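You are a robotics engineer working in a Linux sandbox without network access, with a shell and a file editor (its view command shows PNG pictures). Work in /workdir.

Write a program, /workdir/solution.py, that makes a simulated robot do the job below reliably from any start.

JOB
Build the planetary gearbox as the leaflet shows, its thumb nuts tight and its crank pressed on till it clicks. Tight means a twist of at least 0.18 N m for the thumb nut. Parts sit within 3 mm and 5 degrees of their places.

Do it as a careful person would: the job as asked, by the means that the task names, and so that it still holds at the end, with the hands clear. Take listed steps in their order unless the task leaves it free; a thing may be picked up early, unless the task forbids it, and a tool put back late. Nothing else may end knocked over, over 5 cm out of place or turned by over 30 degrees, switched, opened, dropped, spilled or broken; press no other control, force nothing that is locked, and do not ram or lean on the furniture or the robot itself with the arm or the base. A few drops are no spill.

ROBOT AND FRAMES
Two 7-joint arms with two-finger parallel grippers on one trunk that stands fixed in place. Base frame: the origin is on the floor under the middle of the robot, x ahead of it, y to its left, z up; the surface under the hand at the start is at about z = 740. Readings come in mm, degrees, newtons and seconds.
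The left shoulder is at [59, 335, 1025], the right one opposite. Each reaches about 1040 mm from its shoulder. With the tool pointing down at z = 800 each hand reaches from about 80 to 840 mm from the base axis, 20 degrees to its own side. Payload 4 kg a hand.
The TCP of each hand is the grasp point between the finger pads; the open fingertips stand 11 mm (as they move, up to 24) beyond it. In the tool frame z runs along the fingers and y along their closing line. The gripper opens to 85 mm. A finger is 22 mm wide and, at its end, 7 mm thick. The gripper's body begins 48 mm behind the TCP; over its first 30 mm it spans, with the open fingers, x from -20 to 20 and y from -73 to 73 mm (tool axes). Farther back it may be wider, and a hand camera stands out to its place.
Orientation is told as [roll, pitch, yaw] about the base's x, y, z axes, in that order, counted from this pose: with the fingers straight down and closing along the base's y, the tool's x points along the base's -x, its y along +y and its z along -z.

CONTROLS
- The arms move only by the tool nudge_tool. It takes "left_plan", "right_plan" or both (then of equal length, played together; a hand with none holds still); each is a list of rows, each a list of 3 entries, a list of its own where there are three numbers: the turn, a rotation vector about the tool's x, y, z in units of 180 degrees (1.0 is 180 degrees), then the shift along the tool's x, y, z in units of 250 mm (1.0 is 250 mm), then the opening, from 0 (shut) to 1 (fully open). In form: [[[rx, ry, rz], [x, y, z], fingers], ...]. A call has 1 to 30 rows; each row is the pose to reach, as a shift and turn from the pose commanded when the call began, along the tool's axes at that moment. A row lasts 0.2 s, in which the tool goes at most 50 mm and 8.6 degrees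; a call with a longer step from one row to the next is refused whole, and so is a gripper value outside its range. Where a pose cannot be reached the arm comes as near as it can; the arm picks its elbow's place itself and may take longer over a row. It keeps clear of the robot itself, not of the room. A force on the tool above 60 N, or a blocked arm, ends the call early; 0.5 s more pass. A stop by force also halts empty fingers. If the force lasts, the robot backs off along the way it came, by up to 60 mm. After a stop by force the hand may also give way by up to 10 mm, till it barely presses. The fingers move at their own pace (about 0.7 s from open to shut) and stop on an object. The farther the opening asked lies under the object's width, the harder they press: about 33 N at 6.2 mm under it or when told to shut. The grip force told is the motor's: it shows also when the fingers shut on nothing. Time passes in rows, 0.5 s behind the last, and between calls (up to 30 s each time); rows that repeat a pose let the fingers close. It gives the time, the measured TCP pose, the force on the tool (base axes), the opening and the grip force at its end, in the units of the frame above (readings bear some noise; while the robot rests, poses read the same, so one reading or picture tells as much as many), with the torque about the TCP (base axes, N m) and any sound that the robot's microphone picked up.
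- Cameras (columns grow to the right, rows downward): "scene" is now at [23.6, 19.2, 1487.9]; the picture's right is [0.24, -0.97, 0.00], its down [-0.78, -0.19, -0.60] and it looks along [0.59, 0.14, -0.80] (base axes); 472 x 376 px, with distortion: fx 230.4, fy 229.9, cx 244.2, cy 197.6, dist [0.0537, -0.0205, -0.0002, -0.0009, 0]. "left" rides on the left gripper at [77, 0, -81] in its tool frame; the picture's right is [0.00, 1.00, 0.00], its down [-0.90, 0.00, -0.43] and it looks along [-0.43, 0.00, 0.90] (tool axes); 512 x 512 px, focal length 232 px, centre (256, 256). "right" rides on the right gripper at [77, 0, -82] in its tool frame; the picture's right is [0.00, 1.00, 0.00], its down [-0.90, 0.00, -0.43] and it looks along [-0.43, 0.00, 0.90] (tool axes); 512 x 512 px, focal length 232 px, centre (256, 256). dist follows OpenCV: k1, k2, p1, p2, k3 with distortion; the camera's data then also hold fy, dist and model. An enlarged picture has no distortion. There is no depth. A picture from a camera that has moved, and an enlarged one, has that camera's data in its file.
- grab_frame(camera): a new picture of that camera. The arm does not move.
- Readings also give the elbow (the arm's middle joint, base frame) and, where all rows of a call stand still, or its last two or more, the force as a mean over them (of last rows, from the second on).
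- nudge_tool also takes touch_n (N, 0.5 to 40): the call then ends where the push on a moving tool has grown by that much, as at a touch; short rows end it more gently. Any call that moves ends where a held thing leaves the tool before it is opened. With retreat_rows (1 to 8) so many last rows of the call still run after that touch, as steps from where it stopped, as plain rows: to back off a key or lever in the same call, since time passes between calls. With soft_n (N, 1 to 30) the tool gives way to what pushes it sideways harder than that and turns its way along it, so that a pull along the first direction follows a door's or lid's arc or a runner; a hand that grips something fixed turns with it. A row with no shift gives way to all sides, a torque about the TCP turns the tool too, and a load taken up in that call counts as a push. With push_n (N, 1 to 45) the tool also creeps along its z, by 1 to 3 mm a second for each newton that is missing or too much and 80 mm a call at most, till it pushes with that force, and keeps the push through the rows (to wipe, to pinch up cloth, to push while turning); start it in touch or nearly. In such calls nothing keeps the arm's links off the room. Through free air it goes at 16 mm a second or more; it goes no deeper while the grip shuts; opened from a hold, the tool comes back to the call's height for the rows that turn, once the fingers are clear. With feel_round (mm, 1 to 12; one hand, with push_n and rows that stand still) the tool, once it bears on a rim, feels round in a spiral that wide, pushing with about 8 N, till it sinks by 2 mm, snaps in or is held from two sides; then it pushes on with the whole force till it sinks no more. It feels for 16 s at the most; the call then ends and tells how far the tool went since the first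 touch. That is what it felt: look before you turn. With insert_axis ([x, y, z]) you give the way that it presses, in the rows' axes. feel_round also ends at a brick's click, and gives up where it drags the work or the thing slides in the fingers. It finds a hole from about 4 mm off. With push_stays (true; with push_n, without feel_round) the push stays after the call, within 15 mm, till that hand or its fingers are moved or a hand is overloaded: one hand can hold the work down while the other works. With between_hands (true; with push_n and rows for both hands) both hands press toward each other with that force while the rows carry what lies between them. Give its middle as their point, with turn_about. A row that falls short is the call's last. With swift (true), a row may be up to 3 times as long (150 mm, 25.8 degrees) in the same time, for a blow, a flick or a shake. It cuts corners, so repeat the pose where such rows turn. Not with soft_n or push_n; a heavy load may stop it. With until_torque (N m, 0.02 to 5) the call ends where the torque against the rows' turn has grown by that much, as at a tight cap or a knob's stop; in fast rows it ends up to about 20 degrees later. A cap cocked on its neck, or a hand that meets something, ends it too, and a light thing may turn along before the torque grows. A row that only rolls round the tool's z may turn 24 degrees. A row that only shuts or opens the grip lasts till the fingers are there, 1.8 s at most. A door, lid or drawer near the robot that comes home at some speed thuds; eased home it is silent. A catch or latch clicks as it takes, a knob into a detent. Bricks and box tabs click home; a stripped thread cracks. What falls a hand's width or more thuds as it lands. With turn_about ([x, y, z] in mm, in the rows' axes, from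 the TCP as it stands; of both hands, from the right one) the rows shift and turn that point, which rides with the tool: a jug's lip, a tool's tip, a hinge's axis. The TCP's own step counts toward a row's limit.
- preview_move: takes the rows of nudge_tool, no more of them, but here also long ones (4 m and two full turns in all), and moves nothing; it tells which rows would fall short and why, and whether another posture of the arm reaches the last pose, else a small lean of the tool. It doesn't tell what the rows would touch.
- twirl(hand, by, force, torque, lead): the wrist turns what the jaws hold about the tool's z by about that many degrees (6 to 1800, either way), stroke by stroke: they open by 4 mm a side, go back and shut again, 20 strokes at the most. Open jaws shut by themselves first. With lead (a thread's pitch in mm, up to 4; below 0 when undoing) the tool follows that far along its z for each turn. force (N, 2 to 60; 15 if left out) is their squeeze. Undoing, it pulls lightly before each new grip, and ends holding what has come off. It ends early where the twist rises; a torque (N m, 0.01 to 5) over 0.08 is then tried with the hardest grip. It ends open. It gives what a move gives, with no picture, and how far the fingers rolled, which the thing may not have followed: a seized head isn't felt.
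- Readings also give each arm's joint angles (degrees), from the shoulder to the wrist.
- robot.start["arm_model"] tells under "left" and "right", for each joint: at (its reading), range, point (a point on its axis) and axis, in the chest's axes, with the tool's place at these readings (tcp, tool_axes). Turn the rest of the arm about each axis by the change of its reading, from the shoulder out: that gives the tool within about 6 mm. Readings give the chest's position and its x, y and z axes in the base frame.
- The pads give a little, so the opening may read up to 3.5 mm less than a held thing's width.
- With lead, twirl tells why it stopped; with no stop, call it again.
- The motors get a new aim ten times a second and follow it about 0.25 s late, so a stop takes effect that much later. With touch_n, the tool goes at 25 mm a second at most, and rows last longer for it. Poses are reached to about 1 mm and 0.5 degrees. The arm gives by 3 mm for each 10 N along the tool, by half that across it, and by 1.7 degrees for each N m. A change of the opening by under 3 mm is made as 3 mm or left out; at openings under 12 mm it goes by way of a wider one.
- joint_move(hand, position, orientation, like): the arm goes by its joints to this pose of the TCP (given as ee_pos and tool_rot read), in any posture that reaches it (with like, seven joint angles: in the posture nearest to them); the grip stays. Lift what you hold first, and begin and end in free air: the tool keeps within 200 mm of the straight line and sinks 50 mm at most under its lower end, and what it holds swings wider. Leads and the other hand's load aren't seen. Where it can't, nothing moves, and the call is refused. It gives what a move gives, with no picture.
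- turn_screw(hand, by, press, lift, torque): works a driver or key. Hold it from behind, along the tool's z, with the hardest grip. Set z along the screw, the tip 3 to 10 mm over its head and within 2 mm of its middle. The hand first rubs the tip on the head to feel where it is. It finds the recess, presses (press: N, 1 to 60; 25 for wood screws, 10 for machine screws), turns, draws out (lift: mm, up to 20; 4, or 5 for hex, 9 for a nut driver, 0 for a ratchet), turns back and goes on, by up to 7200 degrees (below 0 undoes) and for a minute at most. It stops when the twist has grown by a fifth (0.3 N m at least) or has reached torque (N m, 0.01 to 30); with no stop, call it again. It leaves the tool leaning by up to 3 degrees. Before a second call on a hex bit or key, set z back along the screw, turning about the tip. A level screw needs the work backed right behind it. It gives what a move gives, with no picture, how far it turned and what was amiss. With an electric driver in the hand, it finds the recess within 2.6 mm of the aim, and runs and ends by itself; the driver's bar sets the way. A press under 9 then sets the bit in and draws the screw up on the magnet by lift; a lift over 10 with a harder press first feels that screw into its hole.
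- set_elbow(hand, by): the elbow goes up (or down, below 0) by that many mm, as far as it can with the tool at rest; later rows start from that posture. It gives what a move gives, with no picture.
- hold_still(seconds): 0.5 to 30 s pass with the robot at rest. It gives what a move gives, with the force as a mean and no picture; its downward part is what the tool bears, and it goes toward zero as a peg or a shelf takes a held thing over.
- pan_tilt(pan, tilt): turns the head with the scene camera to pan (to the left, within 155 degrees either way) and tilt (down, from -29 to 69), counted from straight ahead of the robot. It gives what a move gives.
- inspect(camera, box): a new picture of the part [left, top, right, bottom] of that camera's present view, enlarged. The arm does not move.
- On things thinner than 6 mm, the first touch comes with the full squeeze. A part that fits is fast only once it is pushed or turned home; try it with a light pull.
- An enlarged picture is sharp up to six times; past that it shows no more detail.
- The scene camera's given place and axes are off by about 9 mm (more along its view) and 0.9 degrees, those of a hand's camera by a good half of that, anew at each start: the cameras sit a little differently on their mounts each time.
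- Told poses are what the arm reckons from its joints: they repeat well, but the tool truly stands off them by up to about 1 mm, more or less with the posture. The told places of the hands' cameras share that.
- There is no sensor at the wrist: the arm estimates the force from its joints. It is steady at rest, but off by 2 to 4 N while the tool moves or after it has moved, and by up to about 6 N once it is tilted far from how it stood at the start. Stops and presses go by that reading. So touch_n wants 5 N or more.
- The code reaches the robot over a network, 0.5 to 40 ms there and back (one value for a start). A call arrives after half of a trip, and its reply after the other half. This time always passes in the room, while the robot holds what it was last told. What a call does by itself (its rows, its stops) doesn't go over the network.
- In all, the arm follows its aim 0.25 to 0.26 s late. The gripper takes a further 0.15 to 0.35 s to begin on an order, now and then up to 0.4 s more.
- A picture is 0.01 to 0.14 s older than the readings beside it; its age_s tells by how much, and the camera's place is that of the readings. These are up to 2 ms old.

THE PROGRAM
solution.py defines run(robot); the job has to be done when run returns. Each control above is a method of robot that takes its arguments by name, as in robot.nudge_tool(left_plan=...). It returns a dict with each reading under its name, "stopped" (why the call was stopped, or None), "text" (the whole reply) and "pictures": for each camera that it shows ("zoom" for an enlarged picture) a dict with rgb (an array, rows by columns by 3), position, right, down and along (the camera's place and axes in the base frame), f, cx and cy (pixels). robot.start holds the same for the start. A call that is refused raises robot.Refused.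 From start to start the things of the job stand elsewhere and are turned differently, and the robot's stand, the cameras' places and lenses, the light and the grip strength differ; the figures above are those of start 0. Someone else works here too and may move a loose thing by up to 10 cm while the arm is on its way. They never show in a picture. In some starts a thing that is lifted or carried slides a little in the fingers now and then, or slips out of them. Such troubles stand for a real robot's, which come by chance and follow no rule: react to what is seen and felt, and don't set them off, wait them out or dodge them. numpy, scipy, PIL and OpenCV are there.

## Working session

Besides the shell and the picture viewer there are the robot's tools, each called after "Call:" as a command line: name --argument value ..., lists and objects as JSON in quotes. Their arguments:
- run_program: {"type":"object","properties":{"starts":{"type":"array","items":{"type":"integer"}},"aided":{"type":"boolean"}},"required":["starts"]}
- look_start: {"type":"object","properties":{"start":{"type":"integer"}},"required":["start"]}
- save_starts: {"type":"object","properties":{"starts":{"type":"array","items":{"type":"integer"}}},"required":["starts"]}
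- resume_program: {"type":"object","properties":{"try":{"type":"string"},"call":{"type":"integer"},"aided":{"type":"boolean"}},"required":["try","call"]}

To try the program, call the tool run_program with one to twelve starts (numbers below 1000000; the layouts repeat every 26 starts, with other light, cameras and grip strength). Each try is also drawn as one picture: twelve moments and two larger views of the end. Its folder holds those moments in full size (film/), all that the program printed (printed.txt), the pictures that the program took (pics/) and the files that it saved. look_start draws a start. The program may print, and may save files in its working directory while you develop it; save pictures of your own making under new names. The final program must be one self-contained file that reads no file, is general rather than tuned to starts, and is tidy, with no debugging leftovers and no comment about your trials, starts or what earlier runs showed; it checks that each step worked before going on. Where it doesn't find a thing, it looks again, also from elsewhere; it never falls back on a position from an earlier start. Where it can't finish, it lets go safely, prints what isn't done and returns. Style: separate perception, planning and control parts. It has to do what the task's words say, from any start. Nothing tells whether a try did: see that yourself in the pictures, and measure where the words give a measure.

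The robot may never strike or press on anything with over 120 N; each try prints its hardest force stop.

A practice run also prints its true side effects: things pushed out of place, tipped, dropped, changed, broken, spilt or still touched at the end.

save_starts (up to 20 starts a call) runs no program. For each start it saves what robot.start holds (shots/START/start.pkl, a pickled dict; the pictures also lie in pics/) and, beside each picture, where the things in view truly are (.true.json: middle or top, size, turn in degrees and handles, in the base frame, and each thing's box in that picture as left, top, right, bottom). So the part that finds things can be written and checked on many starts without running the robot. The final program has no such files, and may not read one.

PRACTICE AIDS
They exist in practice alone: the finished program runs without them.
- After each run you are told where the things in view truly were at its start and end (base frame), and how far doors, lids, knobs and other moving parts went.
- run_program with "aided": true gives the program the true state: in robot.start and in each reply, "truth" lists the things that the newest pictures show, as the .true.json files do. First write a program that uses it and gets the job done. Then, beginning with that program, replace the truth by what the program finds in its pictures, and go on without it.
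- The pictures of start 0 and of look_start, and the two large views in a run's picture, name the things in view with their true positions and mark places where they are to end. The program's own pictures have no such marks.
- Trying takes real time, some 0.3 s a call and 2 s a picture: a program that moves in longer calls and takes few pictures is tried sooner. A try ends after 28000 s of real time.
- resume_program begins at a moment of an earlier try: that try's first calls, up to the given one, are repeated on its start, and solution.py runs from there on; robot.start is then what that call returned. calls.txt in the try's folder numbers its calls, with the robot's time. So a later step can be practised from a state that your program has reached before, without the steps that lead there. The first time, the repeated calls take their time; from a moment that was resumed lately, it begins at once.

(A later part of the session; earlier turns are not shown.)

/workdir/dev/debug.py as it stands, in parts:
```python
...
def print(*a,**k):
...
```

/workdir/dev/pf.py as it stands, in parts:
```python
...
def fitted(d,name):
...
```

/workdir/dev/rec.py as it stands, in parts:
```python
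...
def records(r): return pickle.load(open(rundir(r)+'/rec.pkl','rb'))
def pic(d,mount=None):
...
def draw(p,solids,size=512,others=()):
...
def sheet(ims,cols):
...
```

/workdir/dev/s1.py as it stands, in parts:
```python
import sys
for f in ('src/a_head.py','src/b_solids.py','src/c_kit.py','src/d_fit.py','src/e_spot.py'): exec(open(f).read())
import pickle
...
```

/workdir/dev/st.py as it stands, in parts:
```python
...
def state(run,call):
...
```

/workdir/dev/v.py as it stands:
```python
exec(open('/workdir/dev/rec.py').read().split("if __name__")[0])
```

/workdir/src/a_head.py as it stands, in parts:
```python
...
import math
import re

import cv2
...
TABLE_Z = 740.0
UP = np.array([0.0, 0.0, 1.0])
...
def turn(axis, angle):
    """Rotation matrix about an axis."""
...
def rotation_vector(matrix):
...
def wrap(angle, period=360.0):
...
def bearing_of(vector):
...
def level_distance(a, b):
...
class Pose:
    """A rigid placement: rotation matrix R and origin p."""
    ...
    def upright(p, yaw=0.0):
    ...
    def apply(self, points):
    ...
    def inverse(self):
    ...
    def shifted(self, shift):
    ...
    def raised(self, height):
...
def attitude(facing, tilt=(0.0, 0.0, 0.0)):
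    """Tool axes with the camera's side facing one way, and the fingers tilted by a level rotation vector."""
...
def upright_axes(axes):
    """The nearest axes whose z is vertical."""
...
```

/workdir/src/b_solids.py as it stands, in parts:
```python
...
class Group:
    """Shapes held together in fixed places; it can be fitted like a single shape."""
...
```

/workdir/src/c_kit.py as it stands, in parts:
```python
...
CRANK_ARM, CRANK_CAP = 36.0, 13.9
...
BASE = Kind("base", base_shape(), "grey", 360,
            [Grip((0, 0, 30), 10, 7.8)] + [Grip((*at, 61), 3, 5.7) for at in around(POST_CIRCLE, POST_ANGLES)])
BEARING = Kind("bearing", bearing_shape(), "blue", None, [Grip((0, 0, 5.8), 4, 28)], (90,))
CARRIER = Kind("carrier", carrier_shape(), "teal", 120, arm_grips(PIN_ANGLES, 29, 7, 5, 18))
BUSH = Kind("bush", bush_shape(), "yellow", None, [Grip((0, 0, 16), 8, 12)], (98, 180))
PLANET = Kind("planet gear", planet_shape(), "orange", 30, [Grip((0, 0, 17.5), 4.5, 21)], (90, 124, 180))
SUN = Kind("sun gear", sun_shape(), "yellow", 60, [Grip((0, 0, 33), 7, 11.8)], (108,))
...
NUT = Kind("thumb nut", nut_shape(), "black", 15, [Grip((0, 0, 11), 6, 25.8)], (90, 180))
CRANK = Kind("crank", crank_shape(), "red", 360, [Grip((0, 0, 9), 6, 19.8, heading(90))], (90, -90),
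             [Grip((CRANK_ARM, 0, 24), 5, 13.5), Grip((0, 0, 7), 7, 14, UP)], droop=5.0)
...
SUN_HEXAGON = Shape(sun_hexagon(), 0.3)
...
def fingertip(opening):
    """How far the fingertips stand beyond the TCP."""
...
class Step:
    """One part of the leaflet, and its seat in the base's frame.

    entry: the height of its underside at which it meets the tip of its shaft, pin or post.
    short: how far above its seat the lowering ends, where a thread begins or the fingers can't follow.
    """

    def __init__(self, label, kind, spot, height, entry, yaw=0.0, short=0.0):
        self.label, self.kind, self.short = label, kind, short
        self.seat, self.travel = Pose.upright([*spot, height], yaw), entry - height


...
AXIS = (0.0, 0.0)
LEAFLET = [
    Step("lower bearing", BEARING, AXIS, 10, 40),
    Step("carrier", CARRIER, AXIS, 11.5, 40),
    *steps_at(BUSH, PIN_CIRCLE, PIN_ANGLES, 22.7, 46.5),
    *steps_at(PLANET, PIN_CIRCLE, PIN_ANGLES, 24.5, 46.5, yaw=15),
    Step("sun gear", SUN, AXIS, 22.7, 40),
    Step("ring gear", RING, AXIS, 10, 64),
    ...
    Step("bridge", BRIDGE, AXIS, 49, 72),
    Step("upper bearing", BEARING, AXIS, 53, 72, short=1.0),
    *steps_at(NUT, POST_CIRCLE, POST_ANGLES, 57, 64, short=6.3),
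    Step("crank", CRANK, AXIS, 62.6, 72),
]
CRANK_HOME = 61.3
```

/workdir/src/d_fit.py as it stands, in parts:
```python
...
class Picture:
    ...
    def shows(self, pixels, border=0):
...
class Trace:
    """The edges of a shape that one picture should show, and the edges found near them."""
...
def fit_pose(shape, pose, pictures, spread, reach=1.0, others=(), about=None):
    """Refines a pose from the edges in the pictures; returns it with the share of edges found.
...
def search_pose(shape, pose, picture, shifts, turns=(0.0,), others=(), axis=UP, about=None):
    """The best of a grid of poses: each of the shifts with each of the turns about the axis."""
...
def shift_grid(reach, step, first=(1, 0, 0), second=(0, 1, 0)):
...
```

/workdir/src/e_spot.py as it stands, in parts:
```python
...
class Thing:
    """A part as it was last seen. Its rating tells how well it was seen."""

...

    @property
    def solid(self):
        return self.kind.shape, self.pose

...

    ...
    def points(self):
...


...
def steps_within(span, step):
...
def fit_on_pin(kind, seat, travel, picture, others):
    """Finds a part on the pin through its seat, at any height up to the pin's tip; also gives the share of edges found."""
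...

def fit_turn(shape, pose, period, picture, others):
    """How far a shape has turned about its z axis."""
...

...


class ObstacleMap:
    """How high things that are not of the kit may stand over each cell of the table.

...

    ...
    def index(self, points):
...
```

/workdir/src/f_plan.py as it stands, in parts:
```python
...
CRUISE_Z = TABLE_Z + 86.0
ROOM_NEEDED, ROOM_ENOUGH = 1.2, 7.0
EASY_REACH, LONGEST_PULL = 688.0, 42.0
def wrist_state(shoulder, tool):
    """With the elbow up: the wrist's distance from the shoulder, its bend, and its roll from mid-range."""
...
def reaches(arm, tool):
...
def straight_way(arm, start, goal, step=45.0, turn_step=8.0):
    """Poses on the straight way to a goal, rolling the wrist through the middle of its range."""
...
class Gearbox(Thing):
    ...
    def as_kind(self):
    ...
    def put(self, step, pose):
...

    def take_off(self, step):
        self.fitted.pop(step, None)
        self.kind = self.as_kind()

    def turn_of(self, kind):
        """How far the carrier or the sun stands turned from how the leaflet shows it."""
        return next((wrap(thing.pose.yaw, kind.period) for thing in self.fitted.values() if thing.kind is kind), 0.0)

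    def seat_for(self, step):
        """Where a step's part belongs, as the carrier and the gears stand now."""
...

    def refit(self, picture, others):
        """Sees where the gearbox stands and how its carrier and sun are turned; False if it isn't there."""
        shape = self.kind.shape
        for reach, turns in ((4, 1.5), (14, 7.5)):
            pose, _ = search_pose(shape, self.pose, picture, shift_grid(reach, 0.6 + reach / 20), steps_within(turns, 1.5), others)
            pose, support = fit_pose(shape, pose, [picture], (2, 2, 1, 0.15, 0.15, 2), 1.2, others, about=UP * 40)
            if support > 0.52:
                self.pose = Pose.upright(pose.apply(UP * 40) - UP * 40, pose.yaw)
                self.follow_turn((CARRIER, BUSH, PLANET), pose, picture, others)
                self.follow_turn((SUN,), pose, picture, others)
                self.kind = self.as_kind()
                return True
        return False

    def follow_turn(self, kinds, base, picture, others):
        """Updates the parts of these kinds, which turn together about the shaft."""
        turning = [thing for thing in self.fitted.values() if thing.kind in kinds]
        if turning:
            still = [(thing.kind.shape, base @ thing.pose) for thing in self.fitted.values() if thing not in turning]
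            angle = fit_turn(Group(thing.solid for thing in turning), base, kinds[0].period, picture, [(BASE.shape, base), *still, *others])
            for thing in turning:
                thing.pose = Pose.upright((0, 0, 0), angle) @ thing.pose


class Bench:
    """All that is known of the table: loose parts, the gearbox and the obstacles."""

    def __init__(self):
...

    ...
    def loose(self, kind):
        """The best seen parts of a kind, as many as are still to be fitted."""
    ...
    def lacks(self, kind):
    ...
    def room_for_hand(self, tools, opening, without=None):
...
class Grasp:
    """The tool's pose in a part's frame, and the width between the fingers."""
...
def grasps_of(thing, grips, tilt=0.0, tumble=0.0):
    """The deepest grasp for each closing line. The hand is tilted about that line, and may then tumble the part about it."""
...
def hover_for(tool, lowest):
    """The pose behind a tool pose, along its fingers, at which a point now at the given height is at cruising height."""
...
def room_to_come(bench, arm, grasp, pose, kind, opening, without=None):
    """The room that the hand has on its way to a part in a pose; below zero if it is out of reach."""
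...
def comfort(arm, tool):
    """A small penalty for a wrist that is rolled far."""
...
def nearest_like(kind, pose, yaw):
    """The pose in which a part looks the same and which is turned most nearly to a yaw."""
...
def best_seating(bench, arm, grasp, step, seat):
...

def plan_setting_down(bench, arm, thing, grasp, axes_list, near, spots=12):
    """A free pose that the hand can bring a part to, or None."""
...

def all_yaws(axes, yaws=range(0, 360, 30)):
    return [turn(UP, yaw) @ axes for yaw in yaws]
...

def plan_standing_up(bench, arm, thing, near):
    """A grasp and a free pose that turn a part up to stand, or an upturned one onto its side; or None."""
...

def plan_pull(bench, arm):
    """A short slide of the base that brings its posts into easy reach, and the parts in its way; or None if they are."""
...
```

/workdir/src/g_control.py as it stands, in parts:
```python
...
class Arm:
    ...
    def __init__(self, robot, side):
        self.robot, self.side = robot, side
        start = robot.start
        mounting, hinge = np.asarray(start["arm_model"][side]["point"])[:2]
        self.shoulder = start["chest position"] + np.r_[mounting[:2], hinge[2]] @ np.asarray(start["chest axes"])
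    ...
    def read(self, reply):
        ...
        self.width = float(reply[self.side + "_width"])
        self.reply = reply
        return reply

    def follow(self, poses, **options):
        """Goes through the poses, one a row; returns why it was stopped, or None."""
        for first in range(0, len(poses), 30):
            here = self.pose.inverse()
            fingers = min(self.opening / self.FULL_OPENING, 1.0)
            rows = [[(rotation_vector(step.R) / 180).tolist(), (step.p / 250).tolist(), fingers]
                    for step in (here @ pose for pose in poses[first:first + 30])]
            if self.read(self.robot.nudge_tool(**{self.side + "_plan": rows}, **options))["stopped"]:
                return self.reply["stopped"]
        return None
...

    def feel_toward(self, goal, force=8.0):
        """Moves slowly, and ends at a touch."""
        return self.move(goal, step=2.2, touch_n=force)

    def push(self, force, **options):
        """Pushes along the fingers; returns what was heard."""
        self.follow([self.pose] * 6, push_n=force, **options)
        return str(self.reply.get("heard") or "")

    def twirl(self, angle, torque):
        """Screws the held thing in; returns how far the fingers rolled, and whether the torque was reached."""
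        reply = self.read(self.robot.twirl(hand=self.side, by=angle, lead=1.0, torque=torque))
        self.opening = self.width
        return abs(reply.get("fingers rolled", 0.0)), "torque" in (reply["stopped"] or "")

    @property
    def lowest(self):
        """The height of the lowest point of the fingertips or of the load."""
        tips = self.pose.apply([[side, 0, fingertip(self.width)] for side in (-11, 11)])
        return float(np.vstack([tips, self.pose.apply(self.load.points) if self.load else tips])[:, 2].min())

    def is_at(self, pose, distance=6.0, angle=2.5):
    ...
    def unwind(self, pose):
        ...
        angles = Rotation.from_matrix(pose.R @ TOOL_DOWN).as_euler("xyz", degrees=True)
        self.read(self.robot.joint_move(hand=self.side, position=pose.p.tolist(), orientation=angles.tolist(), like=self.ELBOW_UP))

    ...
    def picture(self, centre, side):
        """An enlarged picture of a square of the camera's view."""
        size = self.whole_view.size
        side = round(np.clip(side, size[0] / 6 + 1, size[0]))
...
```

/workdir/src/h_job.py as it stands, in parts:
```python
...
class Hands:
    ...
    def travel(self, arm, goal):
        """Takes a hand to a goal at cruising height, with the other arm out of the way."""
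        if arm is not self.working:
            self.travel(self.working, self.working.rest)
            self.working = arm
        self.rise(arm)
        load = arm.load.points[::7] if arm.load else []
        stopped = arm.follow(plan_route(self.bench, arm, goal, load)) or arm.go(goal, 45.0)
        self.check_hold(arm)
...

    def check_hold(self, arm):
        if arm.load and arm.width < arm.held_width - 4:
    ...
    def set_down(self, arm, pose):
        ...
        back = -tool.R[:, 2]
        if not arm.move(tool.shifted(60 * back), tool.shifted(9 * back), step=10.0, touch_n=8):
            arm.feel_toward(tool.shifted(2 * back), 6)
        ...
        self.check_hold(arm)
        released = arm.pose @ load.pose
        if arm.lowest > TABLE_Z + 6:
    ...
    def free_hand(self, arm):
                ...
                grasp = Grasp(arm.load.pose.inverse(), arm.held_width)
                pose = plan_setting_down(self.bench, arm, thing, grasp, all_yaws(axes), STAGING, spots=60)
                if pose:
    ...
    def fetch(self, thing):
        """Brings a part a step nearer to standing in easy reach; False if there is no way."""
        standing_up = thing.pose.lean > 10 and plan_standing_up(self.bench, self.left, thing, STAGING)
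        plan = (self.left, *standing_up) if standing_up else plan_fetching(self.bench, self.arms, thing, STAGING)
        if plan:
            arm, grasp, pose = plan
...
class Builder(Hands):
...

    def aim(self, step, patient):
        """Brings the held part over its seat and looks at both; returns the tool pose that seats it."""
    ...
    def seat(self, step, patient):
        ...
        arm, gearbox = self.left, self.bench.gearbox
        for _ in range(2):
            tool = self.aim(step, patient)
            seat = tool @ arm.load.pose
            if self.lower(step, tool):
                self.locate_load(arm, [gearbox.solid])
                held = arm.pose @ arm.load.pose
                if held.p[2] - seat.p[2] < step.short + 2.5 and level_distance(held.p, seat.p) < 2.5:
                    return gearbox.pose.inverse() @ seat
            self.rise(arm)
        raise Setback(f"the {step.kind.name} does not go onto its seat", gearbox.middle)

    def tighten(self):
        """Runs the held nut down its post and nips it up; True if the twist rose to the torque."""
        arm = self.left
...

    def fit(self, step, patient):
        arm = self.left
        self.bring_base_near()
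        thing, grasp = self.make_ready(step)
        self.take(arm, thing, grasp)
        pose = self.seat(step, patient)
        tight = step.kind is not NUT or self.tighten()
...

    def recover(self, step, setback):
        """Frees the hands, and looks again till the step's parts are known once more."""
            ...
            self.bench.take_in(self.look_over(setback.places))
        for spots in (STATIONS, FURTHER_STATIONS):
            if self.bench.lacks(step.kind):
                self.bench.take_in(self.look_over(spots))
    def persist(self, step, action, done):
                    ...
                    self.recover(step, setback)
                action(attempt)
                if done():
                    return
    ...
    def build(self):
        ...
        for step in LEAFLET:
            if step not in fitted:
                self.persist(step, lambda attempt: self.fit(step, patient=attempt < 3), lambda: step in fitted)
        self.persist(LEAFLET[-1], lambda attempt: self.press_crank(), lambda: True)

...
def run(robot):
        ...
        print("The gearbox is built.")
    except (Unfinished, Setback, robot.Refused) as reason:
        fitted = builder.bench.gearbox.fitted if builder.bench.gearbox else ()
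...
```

```bash
cd /workdir
python3 - <<'E'
def sub(f,a,b):
    s=open(f).read(); assert s.count(a)==1,(f,a,s.count(a)); open(f,'w').write(s.replace(a,b))
def between(f,a,b,new):
    s=open(f).read(); i=s.index(a); j=s.index(b,i); open(f,'w').write(s[:i]+new+s[j:])
# ---- perception / planning
between('src/e_spot.py','def fit_turn(','class ObstacleMap:','''def fit_turn(shape, pose, period, picture, others, good_enough):
    """How far a shape has turned about its z axis; it is searched for all round unless the nearest fit is good enough."""
    def refined(start):
        return fit_pose(shape, start, [picture], (0, 0, 0, 0, 0, 5), 1.2, others, about=np.zeros(3))

    best, support = refined(pose)
    if support < good_enough:
        found, better = refined(search_pose(shape, pose, picture, [np.zeros(3)], steps_within(period / 2, 2), others)[0])
        best = found if better > support + 0.05 else best
    return wrap(best.yaw - pose.yaw)


''')
between('src/f_plan.py','    def refit(self','class Bench:','''    def refit(self, picture, others):
        """Sees where the gearbox stands and how its carrier is turned; False if it isn't there."""
        shape = self.kind.shape
        for reach, turns in ((4, 1.5), (14, 7.5)):
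            pose, _ = search_pose(shape, self.pose, picture, shift_grid(reach, 0.6 + reach / 20), steps_within(turns, 1.5), others)
            pose, support = fit_pose(shape, pose, [picture], (2, 2, 1, 0.15, 0.15, 2), 1.2, others, about=UP * 40)
            if support > 0.52:
                self.pose = Pose.upright(pose.apply(UP * 40) - UP * 40, pose.yaw)
                turning = self.parts(CARRIER, BUSH, PLANET)
                if turning:
                    still = [(thing.kind.shape, pose @ thing.pose) for thing in self.fitted.values() if thing not in turning]
                    group, cover = Group(thing.solid for thing in turning), [(BASE.shape, pose), *still, *others]
                    self.turn_parts(turning, fit_turn(group, pose, CARRIER.period, picture, cover, 0.6))
                return True
        return False

    def parts(self, *kinds):
        return [thing for thing in self.fitted.values() if thing.kind in kinds]

    def turn_parts(self, things, angle):
        """Notes that some parts have turned about the shaft."""
        for thing in things:
            thing.pose = Pose.upright((0, 0, 0), angle) @ thing.pose
        self.kind = self.as_kind()


''')
sub('src/f_plan.py','''        return next((wrap(thing.pose.yaw, kind.period) for thing in self.fitted.values() if thing.kind is kind), 0.0)''',
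 '''        return next((wrap(thing.pose.yaw, kind.period) for thing in self.parts(kind)), 0.0)''')
sub('src/f_plan.py','''    def take_off(self, step):
        self.fitted.pop(step, None)
        self.kind = self.as_kind()

''','')
between('src/f_plan.py','def plan_setting_down(','def all_yaws(','''def plan_setting_down(bench, arm, thing, grasp, axes_list, near, handy=lambda thing: True):
    """A free pose that the hand can bring a part to and in which it lies handy, or None."""
    for poses in itertools.islice(free_poses(bench, thing, axes_list, near), 40):
        for pose in sorted(poses, key=lambda pose: comfort(arm, pose @ grasp.tool)):
            if room_to_come(bench, arm, grasp, pose, thing.kind, grasp.opening, without=thing) > 5 and handy(Thing(thing.kind, pose)):
                return pose
    return None


''')
between('src/f_plan.py','def plan_standing_up(','def plan_pull(','''def righting_grasps(bench, arm, thing):
    """Grasps that turn a lying part up to stand, or an upturned one onto its side, each with the axes that it then has."""
    lean = thing.pose.lean
    turn_by = lean if lean < 150 else 180 - thing.kind.tumbles[0]
    for share, sign in itertools.product((0.5, 0.42, 0.58), (1, -1)):
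        grasps = grasps_of(thing, thing.kind.spare_grips + thing.kind.grips, -sign * share * turn_by, sign * turn_by)
        for _, grasp in ranked_grasps(bench, arm, thing, grasps)[:4]:
            axes = turn((thing.pose @ grasp.tool).R[:, 1], sign * turn_by) @ thing.pose.R
            if abs(Pose(R=axes).lean - (lean - turn_by)) < 12:
                yield grasp, upright_axes(axes) if lean < 150 else axes


def is_handy(bench, arms, thing):
    """Whether the first arm reaches a standing part from straight above, or one of the arms can right a lying one."""
    if thing.pose.lean > 10:
        return any(next(righting_grasps(bench, arm, thing), None) for arm in arms)
    return any(reaches(arms[0], Pose(thing.middle + UP * height, attitude(bearing_of(thing.middle - arms[0].shoulder)))) for height in (0,)) \\
        and level_distance(thing.middle, arms[0].shoulder) + thing.kind.radius < EASY_REACH


def plan_righting(bench, arms, thing, near):
    """An arm, a grasp and a free pose that bring a lying part nearer to standing; or None."""
    for arm in arms:
        for grasp, axes in itertools.islice(righting_grasps(bench, arm, thing), 6):
            pose = plan_setting_down(bench, arm, thing, grasp, all_yaws(axes), near, functools.partial(is_handy, bench, arms))
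            if pose:
                return arm, grasp, pose
    return None


def plan_fetching(bench, arms, thing, near):
    """An arm, a grasp and a free pose that bring a part, as it lies, to where it is handy; or None."""
    options = []
    for tilt in (0, 12, 24, 35, 45):
        for arm in arms:
            grasps = [grasp for sign in {tilt, -tilt} for grasp in grasps_of(thing, thing.kind.grips + thing.kind.spare_grips, sign)]
            options += [(room - tilt / 12, arm, grasp) for room, grasp in ranked_grasps(bench, arm, thing, grasps)[:4]]
        if options and max(option[0] for option in options) > ROOM_ENOUGH - 2 - tilt / 12:
            break
    for _, arm, grasp in sorted(options, key=lambda option: -option[0]):
        pose = plan_setting_down(bench, arm, thing, grasp, all_yaws(thing.pose.R), near, functools.partial(is_handy, bench, arms))
        if pose:
            return arm, grasp, pose
    return None


''')
sub('src/f_plan.py','''    return any(reaches(arms[0], Pose(thing.middle + UP * height, attitude(bearing_of(thing.middle - arms[0].shoulder)))) for height in (0,)) \\
        and level_distance(thing.middle, arms[0].shoulder) + thing.kind.radius < EASY_REACH''','''    return level_distance(thing.middle, arms[0].shoulder) + thing.kind.radius < EASY_REACH''')
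sub('src/c_kit.py','''Step("upper bearing", BEARING, AXIS, 53, 72, short=1.0)''','''Step("upper bearing", BEARING, AXIS, 53, 72, short=2.2)''')
# ---- arm
sub('src/g_control.py','''        self.robot, self.side = robot, side
''','''        self.robot, self.side = robot, side
        self.sounds, self.at_rest = [], True
''')
sub('src/g_control.py','''        self.reply = reply
        return reply
''','''        self.reply = reply

    def call(self, control, **arguments):
        """Uses a control that moves or holds the arm; returns why it was stopped, or None."""
        try:
            self.read(getattr(self.robot, control)(**arguments))
        except self.robot.Refused as refusal:
            raise Setback(f"the {self.side} arm refused: {refusal}") from refusal
        self.sounds.append(str(self.reply.get("heard") or ""))
        self.at_rest = control == "hold_still"
        return self.reply["stopped"]
''')
sub('src/g_control.py','''            if self.read(self.robot.nudge_tool(**{self.side + "_plan": rows}, **options))["stopped"]:
''','''            if self.call("nudge_tool", **{self.side + "_plan": rows}, **options):
''')
between('src/g_control.py','    def feel_toward(','    @property\n    def lowest','''    def feel_toward(self, goal, force=8.0):
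        """Moves slowly; True if it ended at a touch. The tool is left barely pressing."""
        if self.move(goal, step=2.2, touch_n=force):
            return True
        lag = self.pose.p - goal.p
        touched = np.linalg.norm(lag) > 2.0
        if touched:
            self.move(self.pose.shifted(0.8 * lag))
        return touched

    def push(self, force, **options):
        """Pushes along the fingers."""
        self.follow([self.pose] * 6, push_n=force, **options)

    def twirl(self, angle, torque):
        """Screws the held thing in, or out if the angle is below zero; True if the twist rose to the torque."""
        stopped = self.call("twirl", hand=self.side, by=angle, lead=math.copysign(1.0, angle), torque=torque)
        self.opening = self.width
        return "torque" in (stopped or "")

''')
sub('src/g_control.py','''        self.read(self.robot.joint_move(hand=self.side, position=pose.p.tolist(), orientation=angles.tolist(), like=self.ELBOW_UP))''',
'''        self.call("joint_move", hand=self.side, position=pose.p.tolist(), orientation=angles.tolist(), like=self.ELBOW_UP)''')
sub('src/g_control.py','''        """An enlarged picture of a square of the camera's view."""
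''','''        """An enlarged picture of a square of the camera's view, taken once the arm has come to rest."""
        if not self.at_rest:
            self.call("hold_still", seconds=1.0)
''')
# ---- job
between('src/h_job.py','''        load = arm.load.points[::7]''','    def check_hold(','''        for _ in range(2):
            load = arm.load.points[::7] if arm.load else []
            stopped = arm.follow(plan_route(self.bench, arm, goal, load)) or arm.go(goal, 45.0)
            self.check_hold(arm)
            if stopped:
                raise Setback(f"the {arm.side} arm was stopped on its way: {stopped}")
            if arm.is_at(goal):
                return
            arm.move(arm.pose.raised(max(TABLE_Z + 230 - arm.pose.p[2], 0)))
            arm.unwind(arm.rest)
        raise Setback(f"the {arm.side} arm fell short of its goal")

''')
between('src/h_job.py','''        if not arm.move(tool.shifted(60 * back), tool.shifted(9 * back)''','''        released = arm.pose''','''        if not arm.move(tool.shifted(60 * back).raised(8), tool.raised(8), step=10.0, touch_n=8):
            arm.feel_toward(tool.raised(-3.5), 6)
        self.check_hold(arm)
''')
sub('src/h_job.py','''all_yaws(axes), STAGING, spots=60)''','''all_yaws(axes), STAGING)''')
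sub('src/h_job.py','''        standing_up = thing.pose.lean > 10 and plan_standing_up(self.bench, self.left, thing, STAGING)
        plan = (self.left, *standing_up) if standing_up else plan_fetching(self.bench, self.arms, thing, STAGING)
''','''        plan = thing.pose.lean > 10 and plan_righting(self.bench, self.arms, thing, STAGING) \\
            or plan_fetching(self.bench, self.arms, thing, STAGING)
''')
between('src/h_job.py','    def aim(self','    def fit(self','''    def see_hexagon(self):
        """Sees how the sun's hexagon is turned."""
        arm, gearbox = self.left, self.bench.gearbox
        sun = gearbox.pose @ gearbox.parts(SUN)[0].pose
        picture = arm.picture_of(sun.apply(SUN_HEXAGON.points), 10)
        cover = [(arm.load.kind.shape, arm.pose @ arm.load.pose)]
        gearbox.turn_parts(gearbox.parts(SUN), fit_hexagon(sun, picture, cover))

    def aim(self, step, patient):
        """Brings the held part over its seat and looks at both; returns the tool pose that seats it."""
        arm, gearbox = self.left, self.bench.gearbox
        grasp = Grasp(arm.load.pose.inverse(), arm.held_width)
        pose, _ = best_seating(self.bench, arm, grasp, step, gearbox.seat_for(step))
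        self.travel(arm, hover_for(pose @ grasp.tool, pose.p[2]))
        if self.locate_load(arm) > 2.5 and patient:
            raise Setback(f"the {step.kind.name} has slid in the fingers")
        self.locate_gearbox(arm)
        if step.kind is CRANK:
            self.see_hexagon()
        pose = nearest_like(step.kind, gearbox.seat_for(step), (arm.pose @ arm.load.pose).yaw)
        if step.kind is SUN:
            pose, _ = best_seating(self.bench, arm, Grasp(arm.load.pose.inverse(), arm.held_width), step, pose)
        return pose @ arm.load.pose.inverse()

    def lower(self, step, tool):
        """Lowers the held part along its pin, feeling its way; True once it is down."""
        arm = self.left
        axis = (tool @ arm.load.pose).p
        arm.go(tool.raised(max(arm.pose.p[2] - tool.p[2], step.travel + 12)))
        arm.move(tool.raised(step.travel + 9), tool.raised(step.travel + 3.5), step=10.0, touch_n=8)
        for force, twist in ((8, 0), (11, 0), (11, 1), (11, -1), (14, 0)):
            self.check_hold(arm)
            turned = tool.turned(turn(UP, twist * step.wiggle), axis)
            arm.feel_toward(turned.raised(step.short - force / 2 + 2.5), force)
            self.check_hold(arm)
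            above = arm.pose.p[2] - tool.p[2]
            if above > max(step.travel - 2, step.short + 1.6) and force > 8:
                arm.push(10, feel_round=3.5)
                above = arm.pose.p[2] - tool.p[2]
            if above < step.short + 1.6:
                self.check_hold(arm)
                return True
            if above < step.travel - 2:
                tool = tool.shifted((arm.pose.p - turned.p) * [1, 1, 0])
        return False

    def seat(self, step, patient):
        """Puts the held part on its seat, and sees that it is there before the fingers open."""
        arm, gearbox = self.left, self.bench.gearbox
        for _ in range(2):
            if self.lower(step, self.aim(step, patient)):
                self.locate_load(arm, [gearbox.solid])
                self.locate_gearbox(arm)
                held, seat = arm.pose @ arm.load.pose, gearbox.seat_for(step)
                if held.p[2] - seat.p[2] < step.short + 3 and level_distance(held.p, seat.p) < 3:
                    return
            self.rise(arm)
        raise Setback(f"the {step.kind.name} does not go onto its seat", gearbox.middle)

    def turn_crank_home(self):
        """Turns the held crank, and the gears with it, to stand as the leaflet shows."""
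        arm, gearbox = self.left, self.bench.gearbox
        crank = arm.pose @ arm.load.pose
        before = arm.pose
        goal = before.turned(turn(UP, wrap(gearbox.pose.yaw - crank.yaw)), crank.p)
        arm.follow(straight_way(arm, before, goal, turn_step=3.0), until_torque=0.6)
        gearbox.crank(wrap(arm.pose.yaw_from(before)))

    def tighten(self):
        """Runs the held nut down its post and nips it up; True if the twist rose to the torque."""
        arm = self.left
        arm.load = None
        for _ in range(4):
            if arm.twirl(1800, NUT_TORQUE):
                arm.twirl(25, NUT_TORQUE + 0.05)
                return True
        return False

    def see_on_seat(self, step, yaw):
        """Looks, from up to three sides, for a part on its pin; True if it is there.

        It then counts as fitted if it is down, and as loose if it hangs.
        """
        arm, gearbox = self.left, self.bench.gearbox
        for view in [arm.pose, *plan_close_views(self.bench, arm, gearbox.seat_for(step).p)]:
            self.travel(arm, view)
            self.locate_gearbox(arm, [(step.kind.shape, gearbox.seat_for(step))])
            seat = nearest_like(step.kind, gearbox.seat_for(step), yaw)
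            picture = arm.picture_of(seat.apply(step.kind.shape.points), 14)
            seen, support = fit_on_pin(step.kind, seat, step.travel, picture, [gearbox.solid])
            if support > 0.5:
                if seen.p[2] - seat.p[2] < 2.2 and seen.lean < 4:
                    gearbox.put(step, gearbox.pose.inverse() @ Pose.upright(seat.p, seen.yaw))
                else:
                    self.bench.things.append(Thing(step.kind, seen))
                return True
        return False

    def press_crank(self):
        """Presses the crank's hub with the shut fingertips till it clicks."""
        arm, gearbox = self.left, self.bench.gearbox
        axes = min((attitude(gearbox.pose.yaw + side) for side in (90, -90)), key=lambda axes: comfort(arm, Pose(gearbox.middle, axes)))
        home = UP * (CRANK_HOME + CRANK_CAP + fingertip(0))
        arm.opening = 0.0
        self.travel(arm, Pose(gearbox.pose.apply(home), axes).raised(35))
        self.locate_gearbox(arm)
        tool = Pose(gearbox.pose.apply(home), axes)
        arm.move(tool.raised(30), tool.raised(7), step=10.0, touch_n=8)
        arm.feel_toward(tool.raised(-2), 6)
        for force in (18, 26, 32, 38, 44):
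            if not self.has_clicked and arm.is_at(tool, 5):
                arm.push(force)
        arm.go(tool.raised(30))
        if not self.has_clicked:
            raise Setback("the crank did not click", gearbox.middle)

    @property
    def has_clicked(self):
        return any("snap" in sound or "click" in sound for sound in self.left.sounds)

''')
between('src/h_job.py','''        pose = self.seat(step, patient)''','    def recover(','''        arm.sounds.clear()
        self.seat(step, patient)
        if step.kind is CRANK:
            self.turn_crank_home()
        yaw = (arm.pose @ arm.load.pose).yaw
        tight = step.kind is not NUT or self.tighten()
        self.let_go(arm, max(grasp.release, arm.width))
        if not self.see_on_seat(step, yaw):
            raise Setback(f"the {step.kind.name} is not on its seat", self.bench.gearbox.middle)
        if step not in self.bench.gearbox.fitted:
            raise Setback(f"the {step.kind.name} hangs above its seat")
        if not tight:
            raise Unfinished(f"{step.label} did not get tight")

''')
sub('src/h_job.py','''except (Unfinished, Setback, robot.Refused) as reason''','''except (Unfinished, Setback) as reason''')
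sub('src/a_head.py','import re\n','')
E
grep -n "def plan_calibration" -B14 src/f_plan.py | head -30
```

```text
373-    return Pose(np.asarray(point, float) + UP * height + axes[:, :2] @ offset * [1, 1, 0] - axes @ arm.mount.p, axes)
374-
375-
376-def plan_view(bench, arm, point, height):
377-    """A pose from which the camera sees a point from above, or None."""
378-    outward = bearing_of(point - arm.shoulder)
379-    for tilt, back in ((15, 0), (5, 0), (25, 0), (25, 70), (40, 40), (40, 130), (45, 220)):
380-        for facing in (0.0, outward):
381-            tool = camera_over(arm, point, attitude(facing, tilt_toward(facing, tilt)), height, (-back, 0))
382-            if reaches(arm, tool) and bench.room_for_hand([tool], arm.FULL_OPENING) > 5:
383-                return tool
384-    return None
385-
386-
387:def plan_calibration(bench, arm):
```

```bash
cd /workdir && cat > dev/ed.py <<'E'
def sub(f,a,b):
    f='/workdir/src/'+f; s=open(f).read(); assert s.count(a)==1,(f,a,s.count(a)); open(f,'w').write(s.replace(a,b))
def between(f,a,b,new):
    f='/workdir/src/'+f; s=open(f).read(); assert s.count(a)==1,(f,a,s.count(a)); i=s.index(a); j=s.index(b,i); open(f,'w').write(s[:i]+new+s[j:])
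E
python3 - <<'E'
exec(open('/workdir/dev/ed.py').read())
between('e_spot.py','def fit_turn(','class ObstacleMap:','''def fit_carrier(shape, pose, picture, others):
    """How far the carrier, with what it bears, has turned from a pose."""
    def refined(start):
        return fit_pose(shape, start, [picture], (0, 0, 0, 0, 0, 5), 1.2, others, about=np.zeros(3))

    best, support = refined(pose)
    if support < 0.6:
        found, better = refined(search_pose(shape, pose, picture, [np.zeros(3)], steps_within(CARRIER.period / 2, 2), others)[0])
        best = found if better > support + 0.05 else best
    return wrap(best.yaw - pose.yaw)


def fit_hexagon(sun, picture, others):
    """How far the sun's hexagon has turned from a pose."""
    pose, _ = search_pose(SUN_HEXAGON, sun, picture, shift_grid(1.2, 0.3), steps_within(SUN.period / 2, 3), others)
    pose, support = fit_pose(SUN_HEXAGON, pose, [picture], (0.5, 0.5, 0.3, 0, 0, 3), 0.5, others)
    return wrap(pose.yaw - sun.yaw) if support > 0.45 else 0.0


''')
sub('f_plan.py','fit_turn(group, pose, CARRIER.period, picture, cover, 0.6)','fit_carrier(group, pose, picture, cover)')
sub('f_plan.py','''class Bench:''','''    def crank(self, angle):
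        """Notes that the sun has been turned; the planets roll round it in the ring."""
        for planet in self.parts(PLANET):
            planet.pose = planet.pose.turned(turn(UP, -0.75 * angle))
        self.turn_parts(self.parts(CARRIER, BUSH, PLANET), angle / 4)
        self.turn_parts(self.parts(SUN), angle)


class Bench:''')
sub('f_plan.py','''        self.kind = self.as_kind()


    def crank''','''        self.kind = self.as_kind()

    def crank''')
sub('f_plan.py','''def plan_calibration(''','''def plan_close_views(bench, arm, point):
    """Poses from which an empty hand sees a point of the gearbox from three sides."""
    outward = bearing_of(point - arm.shoulder)
    tools = [Pose([*point[:2], CRUISE_Z + 40], attitude(outward + swing)) for swing in (0, 110, -110)]
    return [tool for tool in tools if reaches(arm, tool) and bench.room_for_hand([tool], arm.opening) > 5]


def plan_calibration(''')
sub('c_kit.py','''the fingers can't follow.
    """

    def __init__(self, label, kind, spot, height, entry, yaw=0.0, short=0.0):
        self.label, self.kind, self.short = label, kind, short''','''the fingers can't follow.
    wiggle: how far it may be twisted either way if it sticks.
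    """

    def __init__(self, label, kind, spot, height, entry, yaw=0.0, short=0.0, wiggle=0.0):
        self.label, self.kind, self.short, self.wiggle = label, kind, short, wiggle''')
sub('c_kit.py','AXIS, 11.5, 40)','AXIS, 11.5, 40, wiggle=3)')
sub('c_kit.py','AXIS, 22.7, 40)','AXIS, 22.7, 40, wiggle=4)')
sub('c_kit.py','AXIS, 62.6, 72)','AXIS, 62.6, 72, wiggle=12)')
sub('h_job.py','gearbox.crank(wrap(arm.pose.yaw_from(before)))','gearbox.crank(rotation_vector(arm.pose.R @ before.R.T)[2])')
between('h_job.py','    def see_on_seat(','    def press_crank(','''    def see_on_seat(self, step, views=()):
        """Looks, from several sides if need be, for a part on its pin; True if it is there.

        It then counts as fitted if it sits right, and as loose if it has to be seated anew.
        """
        arm, gearbox = self.left, self.bench.gearbox
        for view in [*views, *plan_close_views(self.bench, arm, gearbox.seat_for(step).p)]:
            self.travel(arm, view)
            self.locate_gearbox(arm, [(step.kind.shape, gearbox.seat_for(step))])
            seat = gearbox.seat_for(step)
            picture = arm.picture_of(seat.apply(step.kind.shape.points), 14)
            seen, support = fit_on_pin(step.kind, seat, step.travel, picture, [gearbox.solid])
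            if support > 0.55:
                out_of_mesh = step.kind is PLANET and abs(wrap(seen.yaw - seat.yaw, PLANET.period)) > 5
                if seen.p[2] - seat.p[2] > 2.2 or seen.lean > 4 or out_of_mesh:
                    self.bench.things.append(Thing(step.kind, seen))
                else:
                    gearbox.put(step, gearbox.pose.inverse() @ Pose.upright(seat.p, seen.yaw))
                return True
        return False

''')
sub('h_job.py','''        yaw = (arm.pose @ arm.load.pose).yaw
''','')
sub('h_job.py','self.see_on_seat(step, yaw):','self.see_on_seat(step, [arm.pose]):')
sub('h_job.py','''hangs above its seat''','''does not sit right''')
sub('h_job.py','''        for spots in (STATIONS, FURTHER_STATIONS):
            if self.bench.lacks(step.kind):''','''        if self.bench.lacks(step.kind) and step not in self.bench.gearbox.fitted:
            self.see_on_seat(step)
        for spots in (STATIONS, FURTHER_STATIONS):
            if self.bench.lacks(step.kind):''')
sub('h_job.py','''                action(attempt)
                if done():''','''                if not done():
                    action(attempt)
                if done():''')
sub('h_job.py','''            if step not in fitted:
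                self.persist(step, lambda attempt: self.fit(step, patient=attempt < 3), lambda: step in fitted)
        self.persist(LEAFLET[-1], lambda attempt: self.press_crank(), lambda: True)''','''            self.persist(step, lambda attempt: self.fit(step, patient=attempt < 3), lambda: step in fitted)
        self.persist(LEAFLET[-1], lambda attempt: self.press_crank(), lambda: self.has_clicked)''')
sub('h_job.py','''        if arm is not self.working:
            self.travel(self.working, self.working.rest)
            self.working = arm
''','''        if arm is not self.working:
            self.travel(self.working, self.working.rest)
            self.working = arm
        if arm.is_at(goal, 0.1, 0.1):
            return
''')
E
cat > dev/t_absent.py <<'E'
exec(open('/workdir/dev/v.py').read())
for run in sys.argv[1:]:
    R=records(run); out=[]
    for i,d in enumerate(R):
        if d['gearbox'] and not d['load'] and d['fits'] and d['fits'][0][0]=='group' and i+2<len(R) and R[i+2]['gearbox'] and len(R[i+2]['gearbox'][2])>len(d['gearbox'][2]):
            g=gearbox(R[i+2]); n=len(g.fitted)
            if n>=len(LEAFLET): continue
            st=LEAFLET[n]; s=g.seat_for(st)
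            po,sup=fit_on_pin(st.kind,s,st.travel,pic(d),[g.solid]); out.append(f'{st.label} {sup:.2f}/{po.p[2]-s.p[2]:.0f}')
    print(run,'; '.join(out))
E
python3 dev/t_absent.py 019_start2 019_start6; python3 - <<'E'
exec(open('/workdir/dev/v.py').read())
for run,i in (('019_start2',157),('019_start6',150)):
    d=records(run)[i]; g=gearbox(d); p=pic(d); sun=g.pose@g.parts(SUN)[0].pose
    for off in (0,20,30): print(fit_hexagon(sun@Pose.upright((0,0,0),off),p,[(CRANK.shape,p.tool@Pose(*d['load'][1:]))])+off)
E
```

```text
019_start2 carrier 0.12/1; bush 1 0.41/-1; bush 2 0.51/2; bush 3 0.70/-1; planet gear 1 0.20/-1; planet gear 2 0.21/-1; planet gear 3 0.35/5; sun gear 0.25/1; ring gear 0.13/-0; spacer 1 0.28/1; spacer 2 0.16/-1; spacer 3 0.00/0; bridge 0.30/-1; upper bearing 0.41/-0; thumb nut 1 0.19/-1; thumb nut 2 0.00/0; thumb nut 3 0.18/-1; crank 0.32/-1
019_start6 carrier 0.16/1; bush 1 0.41/-1; bush 2 0.44/-2; bush 3 0.54/-1; planet gear 1 0.27/-1; planet gear 2 0.24/-1; planet gear 3 0.35/-1; sun gear 0.32/1; ring gear 0.16/-1; spacer 1 0.27/1; spacer 2 0.33/3; spacer 3 0.25/-1; bridge 0.34/-0; upper bearing 0.45/-0; thumb nut 1 0.30/1; thumb nut 2 0.28/-1; thumb nut 3 0.22/-1; crank 0.43/2
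0.0
20.0
30.0
0.0
20.0
30.0
```

```bash
cd /workdir && cat > dev/t_a.py <<'E'
exec(open('/workdir/dev/v.py').read())
ims=[]
for run,i in (('019_start2',156),('019_start2',157),('019_start6',150)):
    d=records(run)[i]; g=gearbox(records(run)[i+1]); p=pic(d); sun=g.pose@g.parts(SUN)[0].pose
    o=[(CRANK.shape,p.tool@Pose(*d['load'][1:]))]
    pose, _ = search_pose(SUN_HEXAGON, sun, p, shift_grid(1.2, 0.3), steps_within(SUN.period / 2, 3), o)
    pose, support = fit_pose(SUN_HEXAGON, pose, [p], (0.5, 0.5, 0.3, 0, 0, 3), 0.5, o)
    print(pose.p-sun.p,pose.yaw-sun.yaw,support,len(Trace(SUN_HEXAGON,pose,p,o).points))
    ims.append(draw(p,[(SUN_HEXAGON,pose)],512,o))
sheet(ims,3)
E
python3 dev/t_a.py
```

```text
[0. 0. 0.] 0.0 0.0 0
[0. 0. 0.] 0.0 0.0 0
[0. 0. 0.] 0.0 0.0 0
```

View /workdir/pics/sheet.png

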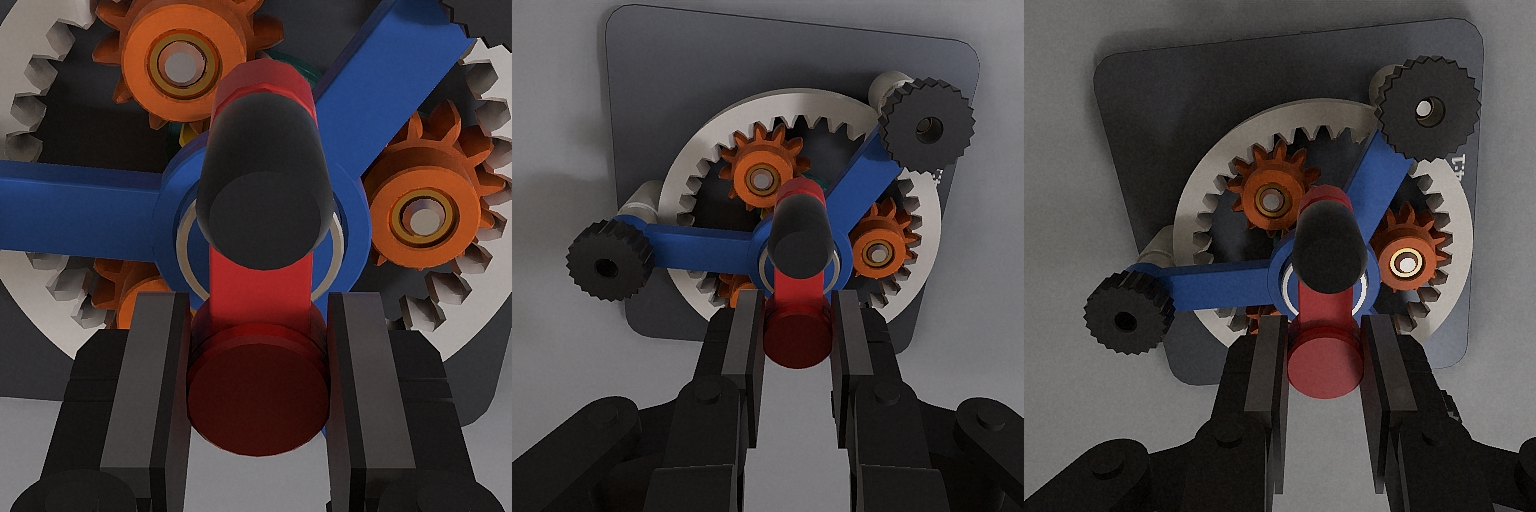

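```bash
cd /workdir && python3 - <<'E'
exec(open('/workdir/dev/ed.py').read())
between('e_spot.py','def fit_hexagon(','class ObstacleMap:','''def fit_hexagon(sun, picture):
    """How far the sun's hexagon has turned from a pose; also gives the share of edges found."""
    pose, _ = search_pose(SUN_HEXAGON, sun, picture, shift_grid(1.2, 0.3), steps_within(SUN.period / 2, 3))
    pose, support = fit_pose(SUN_HEXAGON, pose, [picture], (0.5, 0.5, 0.3, 0, 0, 3), 0.5)
    return wrap(pose.yaw - sun.yaw), support


''')
between('h_job.py','    def see_hexagon(','    def aim(','''    def see_hexagon(self):
        """Sees how the sun's hexagon is turned, while the hand is still empty."""
        arm, gearbox = self.left, self.bench.gearbox
        for view in plan_close_views(self.bench, arm, gearbox.pose.p):
            self.travel(arm, view)
            self.locate_gearbox(arm)
            sun = gearbox.pose @ gearbox.parts(SUN)[0].pose
            angle, support = fit_hexagon(sun, arm.picture_of(sun.apply(SUN_HEXAGON.points), 10))
            if support > 0.45:
                gearbox.turn_parts(gearbox.parts(SUN), angle)
                return

''')
sub('h_job.py','''        if step.kind is CRANK:
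            self.see_hexagon()
''','')
sub('h_job.py','''        thing, grasp = self.make_ready(step)
''','''        if step.kind is CRANK:
            self.see_hexagon()
        thing, grasp = self.make_ready(step)
''')
E
cat > dev/t_a.py <<'E'
exec(open('/workdir/dev/v.py').read())
ims=[]
for run in ('019_start2','019_start6','019_start1'):
    R=records(run)
    i=max(i for i,d in enumerate(R) if d['step']=='upper bearing')
    d=R[i]; g=gearbox(d); p=pic(d); sun=g.pose@g.parts(SUN)[0].pose
    for off in (0,20,30): a,s=fit_hexagon(sun@Pose.upright((0,0,0),off),p); print(round(wrap(a+off,60),1),round(s,2),end='; ')
    print()
E
python3 dev/t_a.py; cat > dev/t_b.py <<'E'
exec(open('/workdir/dev/st.py').read())
b=state('019_start1',777); t=b.bench.loose(CRANK)[0]
for k in range(3):
    t0=time.process_time()
    plan=t.pose.lean>10 and plan_righting(b.bench,b.arms,t,STAGING) or plan_fetching(b.bench,b.arms,t,STAGING)
    arm,g,p=plan; print(arm.side,180-(t.pose@g.tool).lean,p.p,p.lean,p.yaw,wrist_state(arm.shoulder,t.pose@g.tool),wrist_state(arm.shoulder,p@g.tool),time.process_time()-t0)
    t.pose=p
    if plan_direct(b.bench,b.left,t,LEAFLET[-1]): print('direct'); break
E
sed -i 's/r.start=st\[.start.\]; b=Builder/r.start=st["start"]; r.Refused=KeyError; b=Builder/' dev/st.py; python3 dev/t_b.py
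```

```text
0.5 0.81; 0.5 0.81; 0.5 0.81; 
-0.6 0.79; -0.7 0.79; -0.5 0.8; 
2.4 0.81; 2.3 0.81; 2.4 0.81; 
right 44.999999999999886 [325.04  64.34 740.  ] 8.537736462515939e-07 72.42568203066469 (662.3719675135953, 75.77065038352852, -56.605444669745374) (483.4984908033694, 53.95267824968199, -146.18624336742383) 1.6308230669999997
direct
```

```bash
cd /workdir && python3 dev/build.py debug && python3 -m py_compile solution.py && python3 -m pyflakes solution.py 2>/dev/null | head
```

```text
(no output)
```

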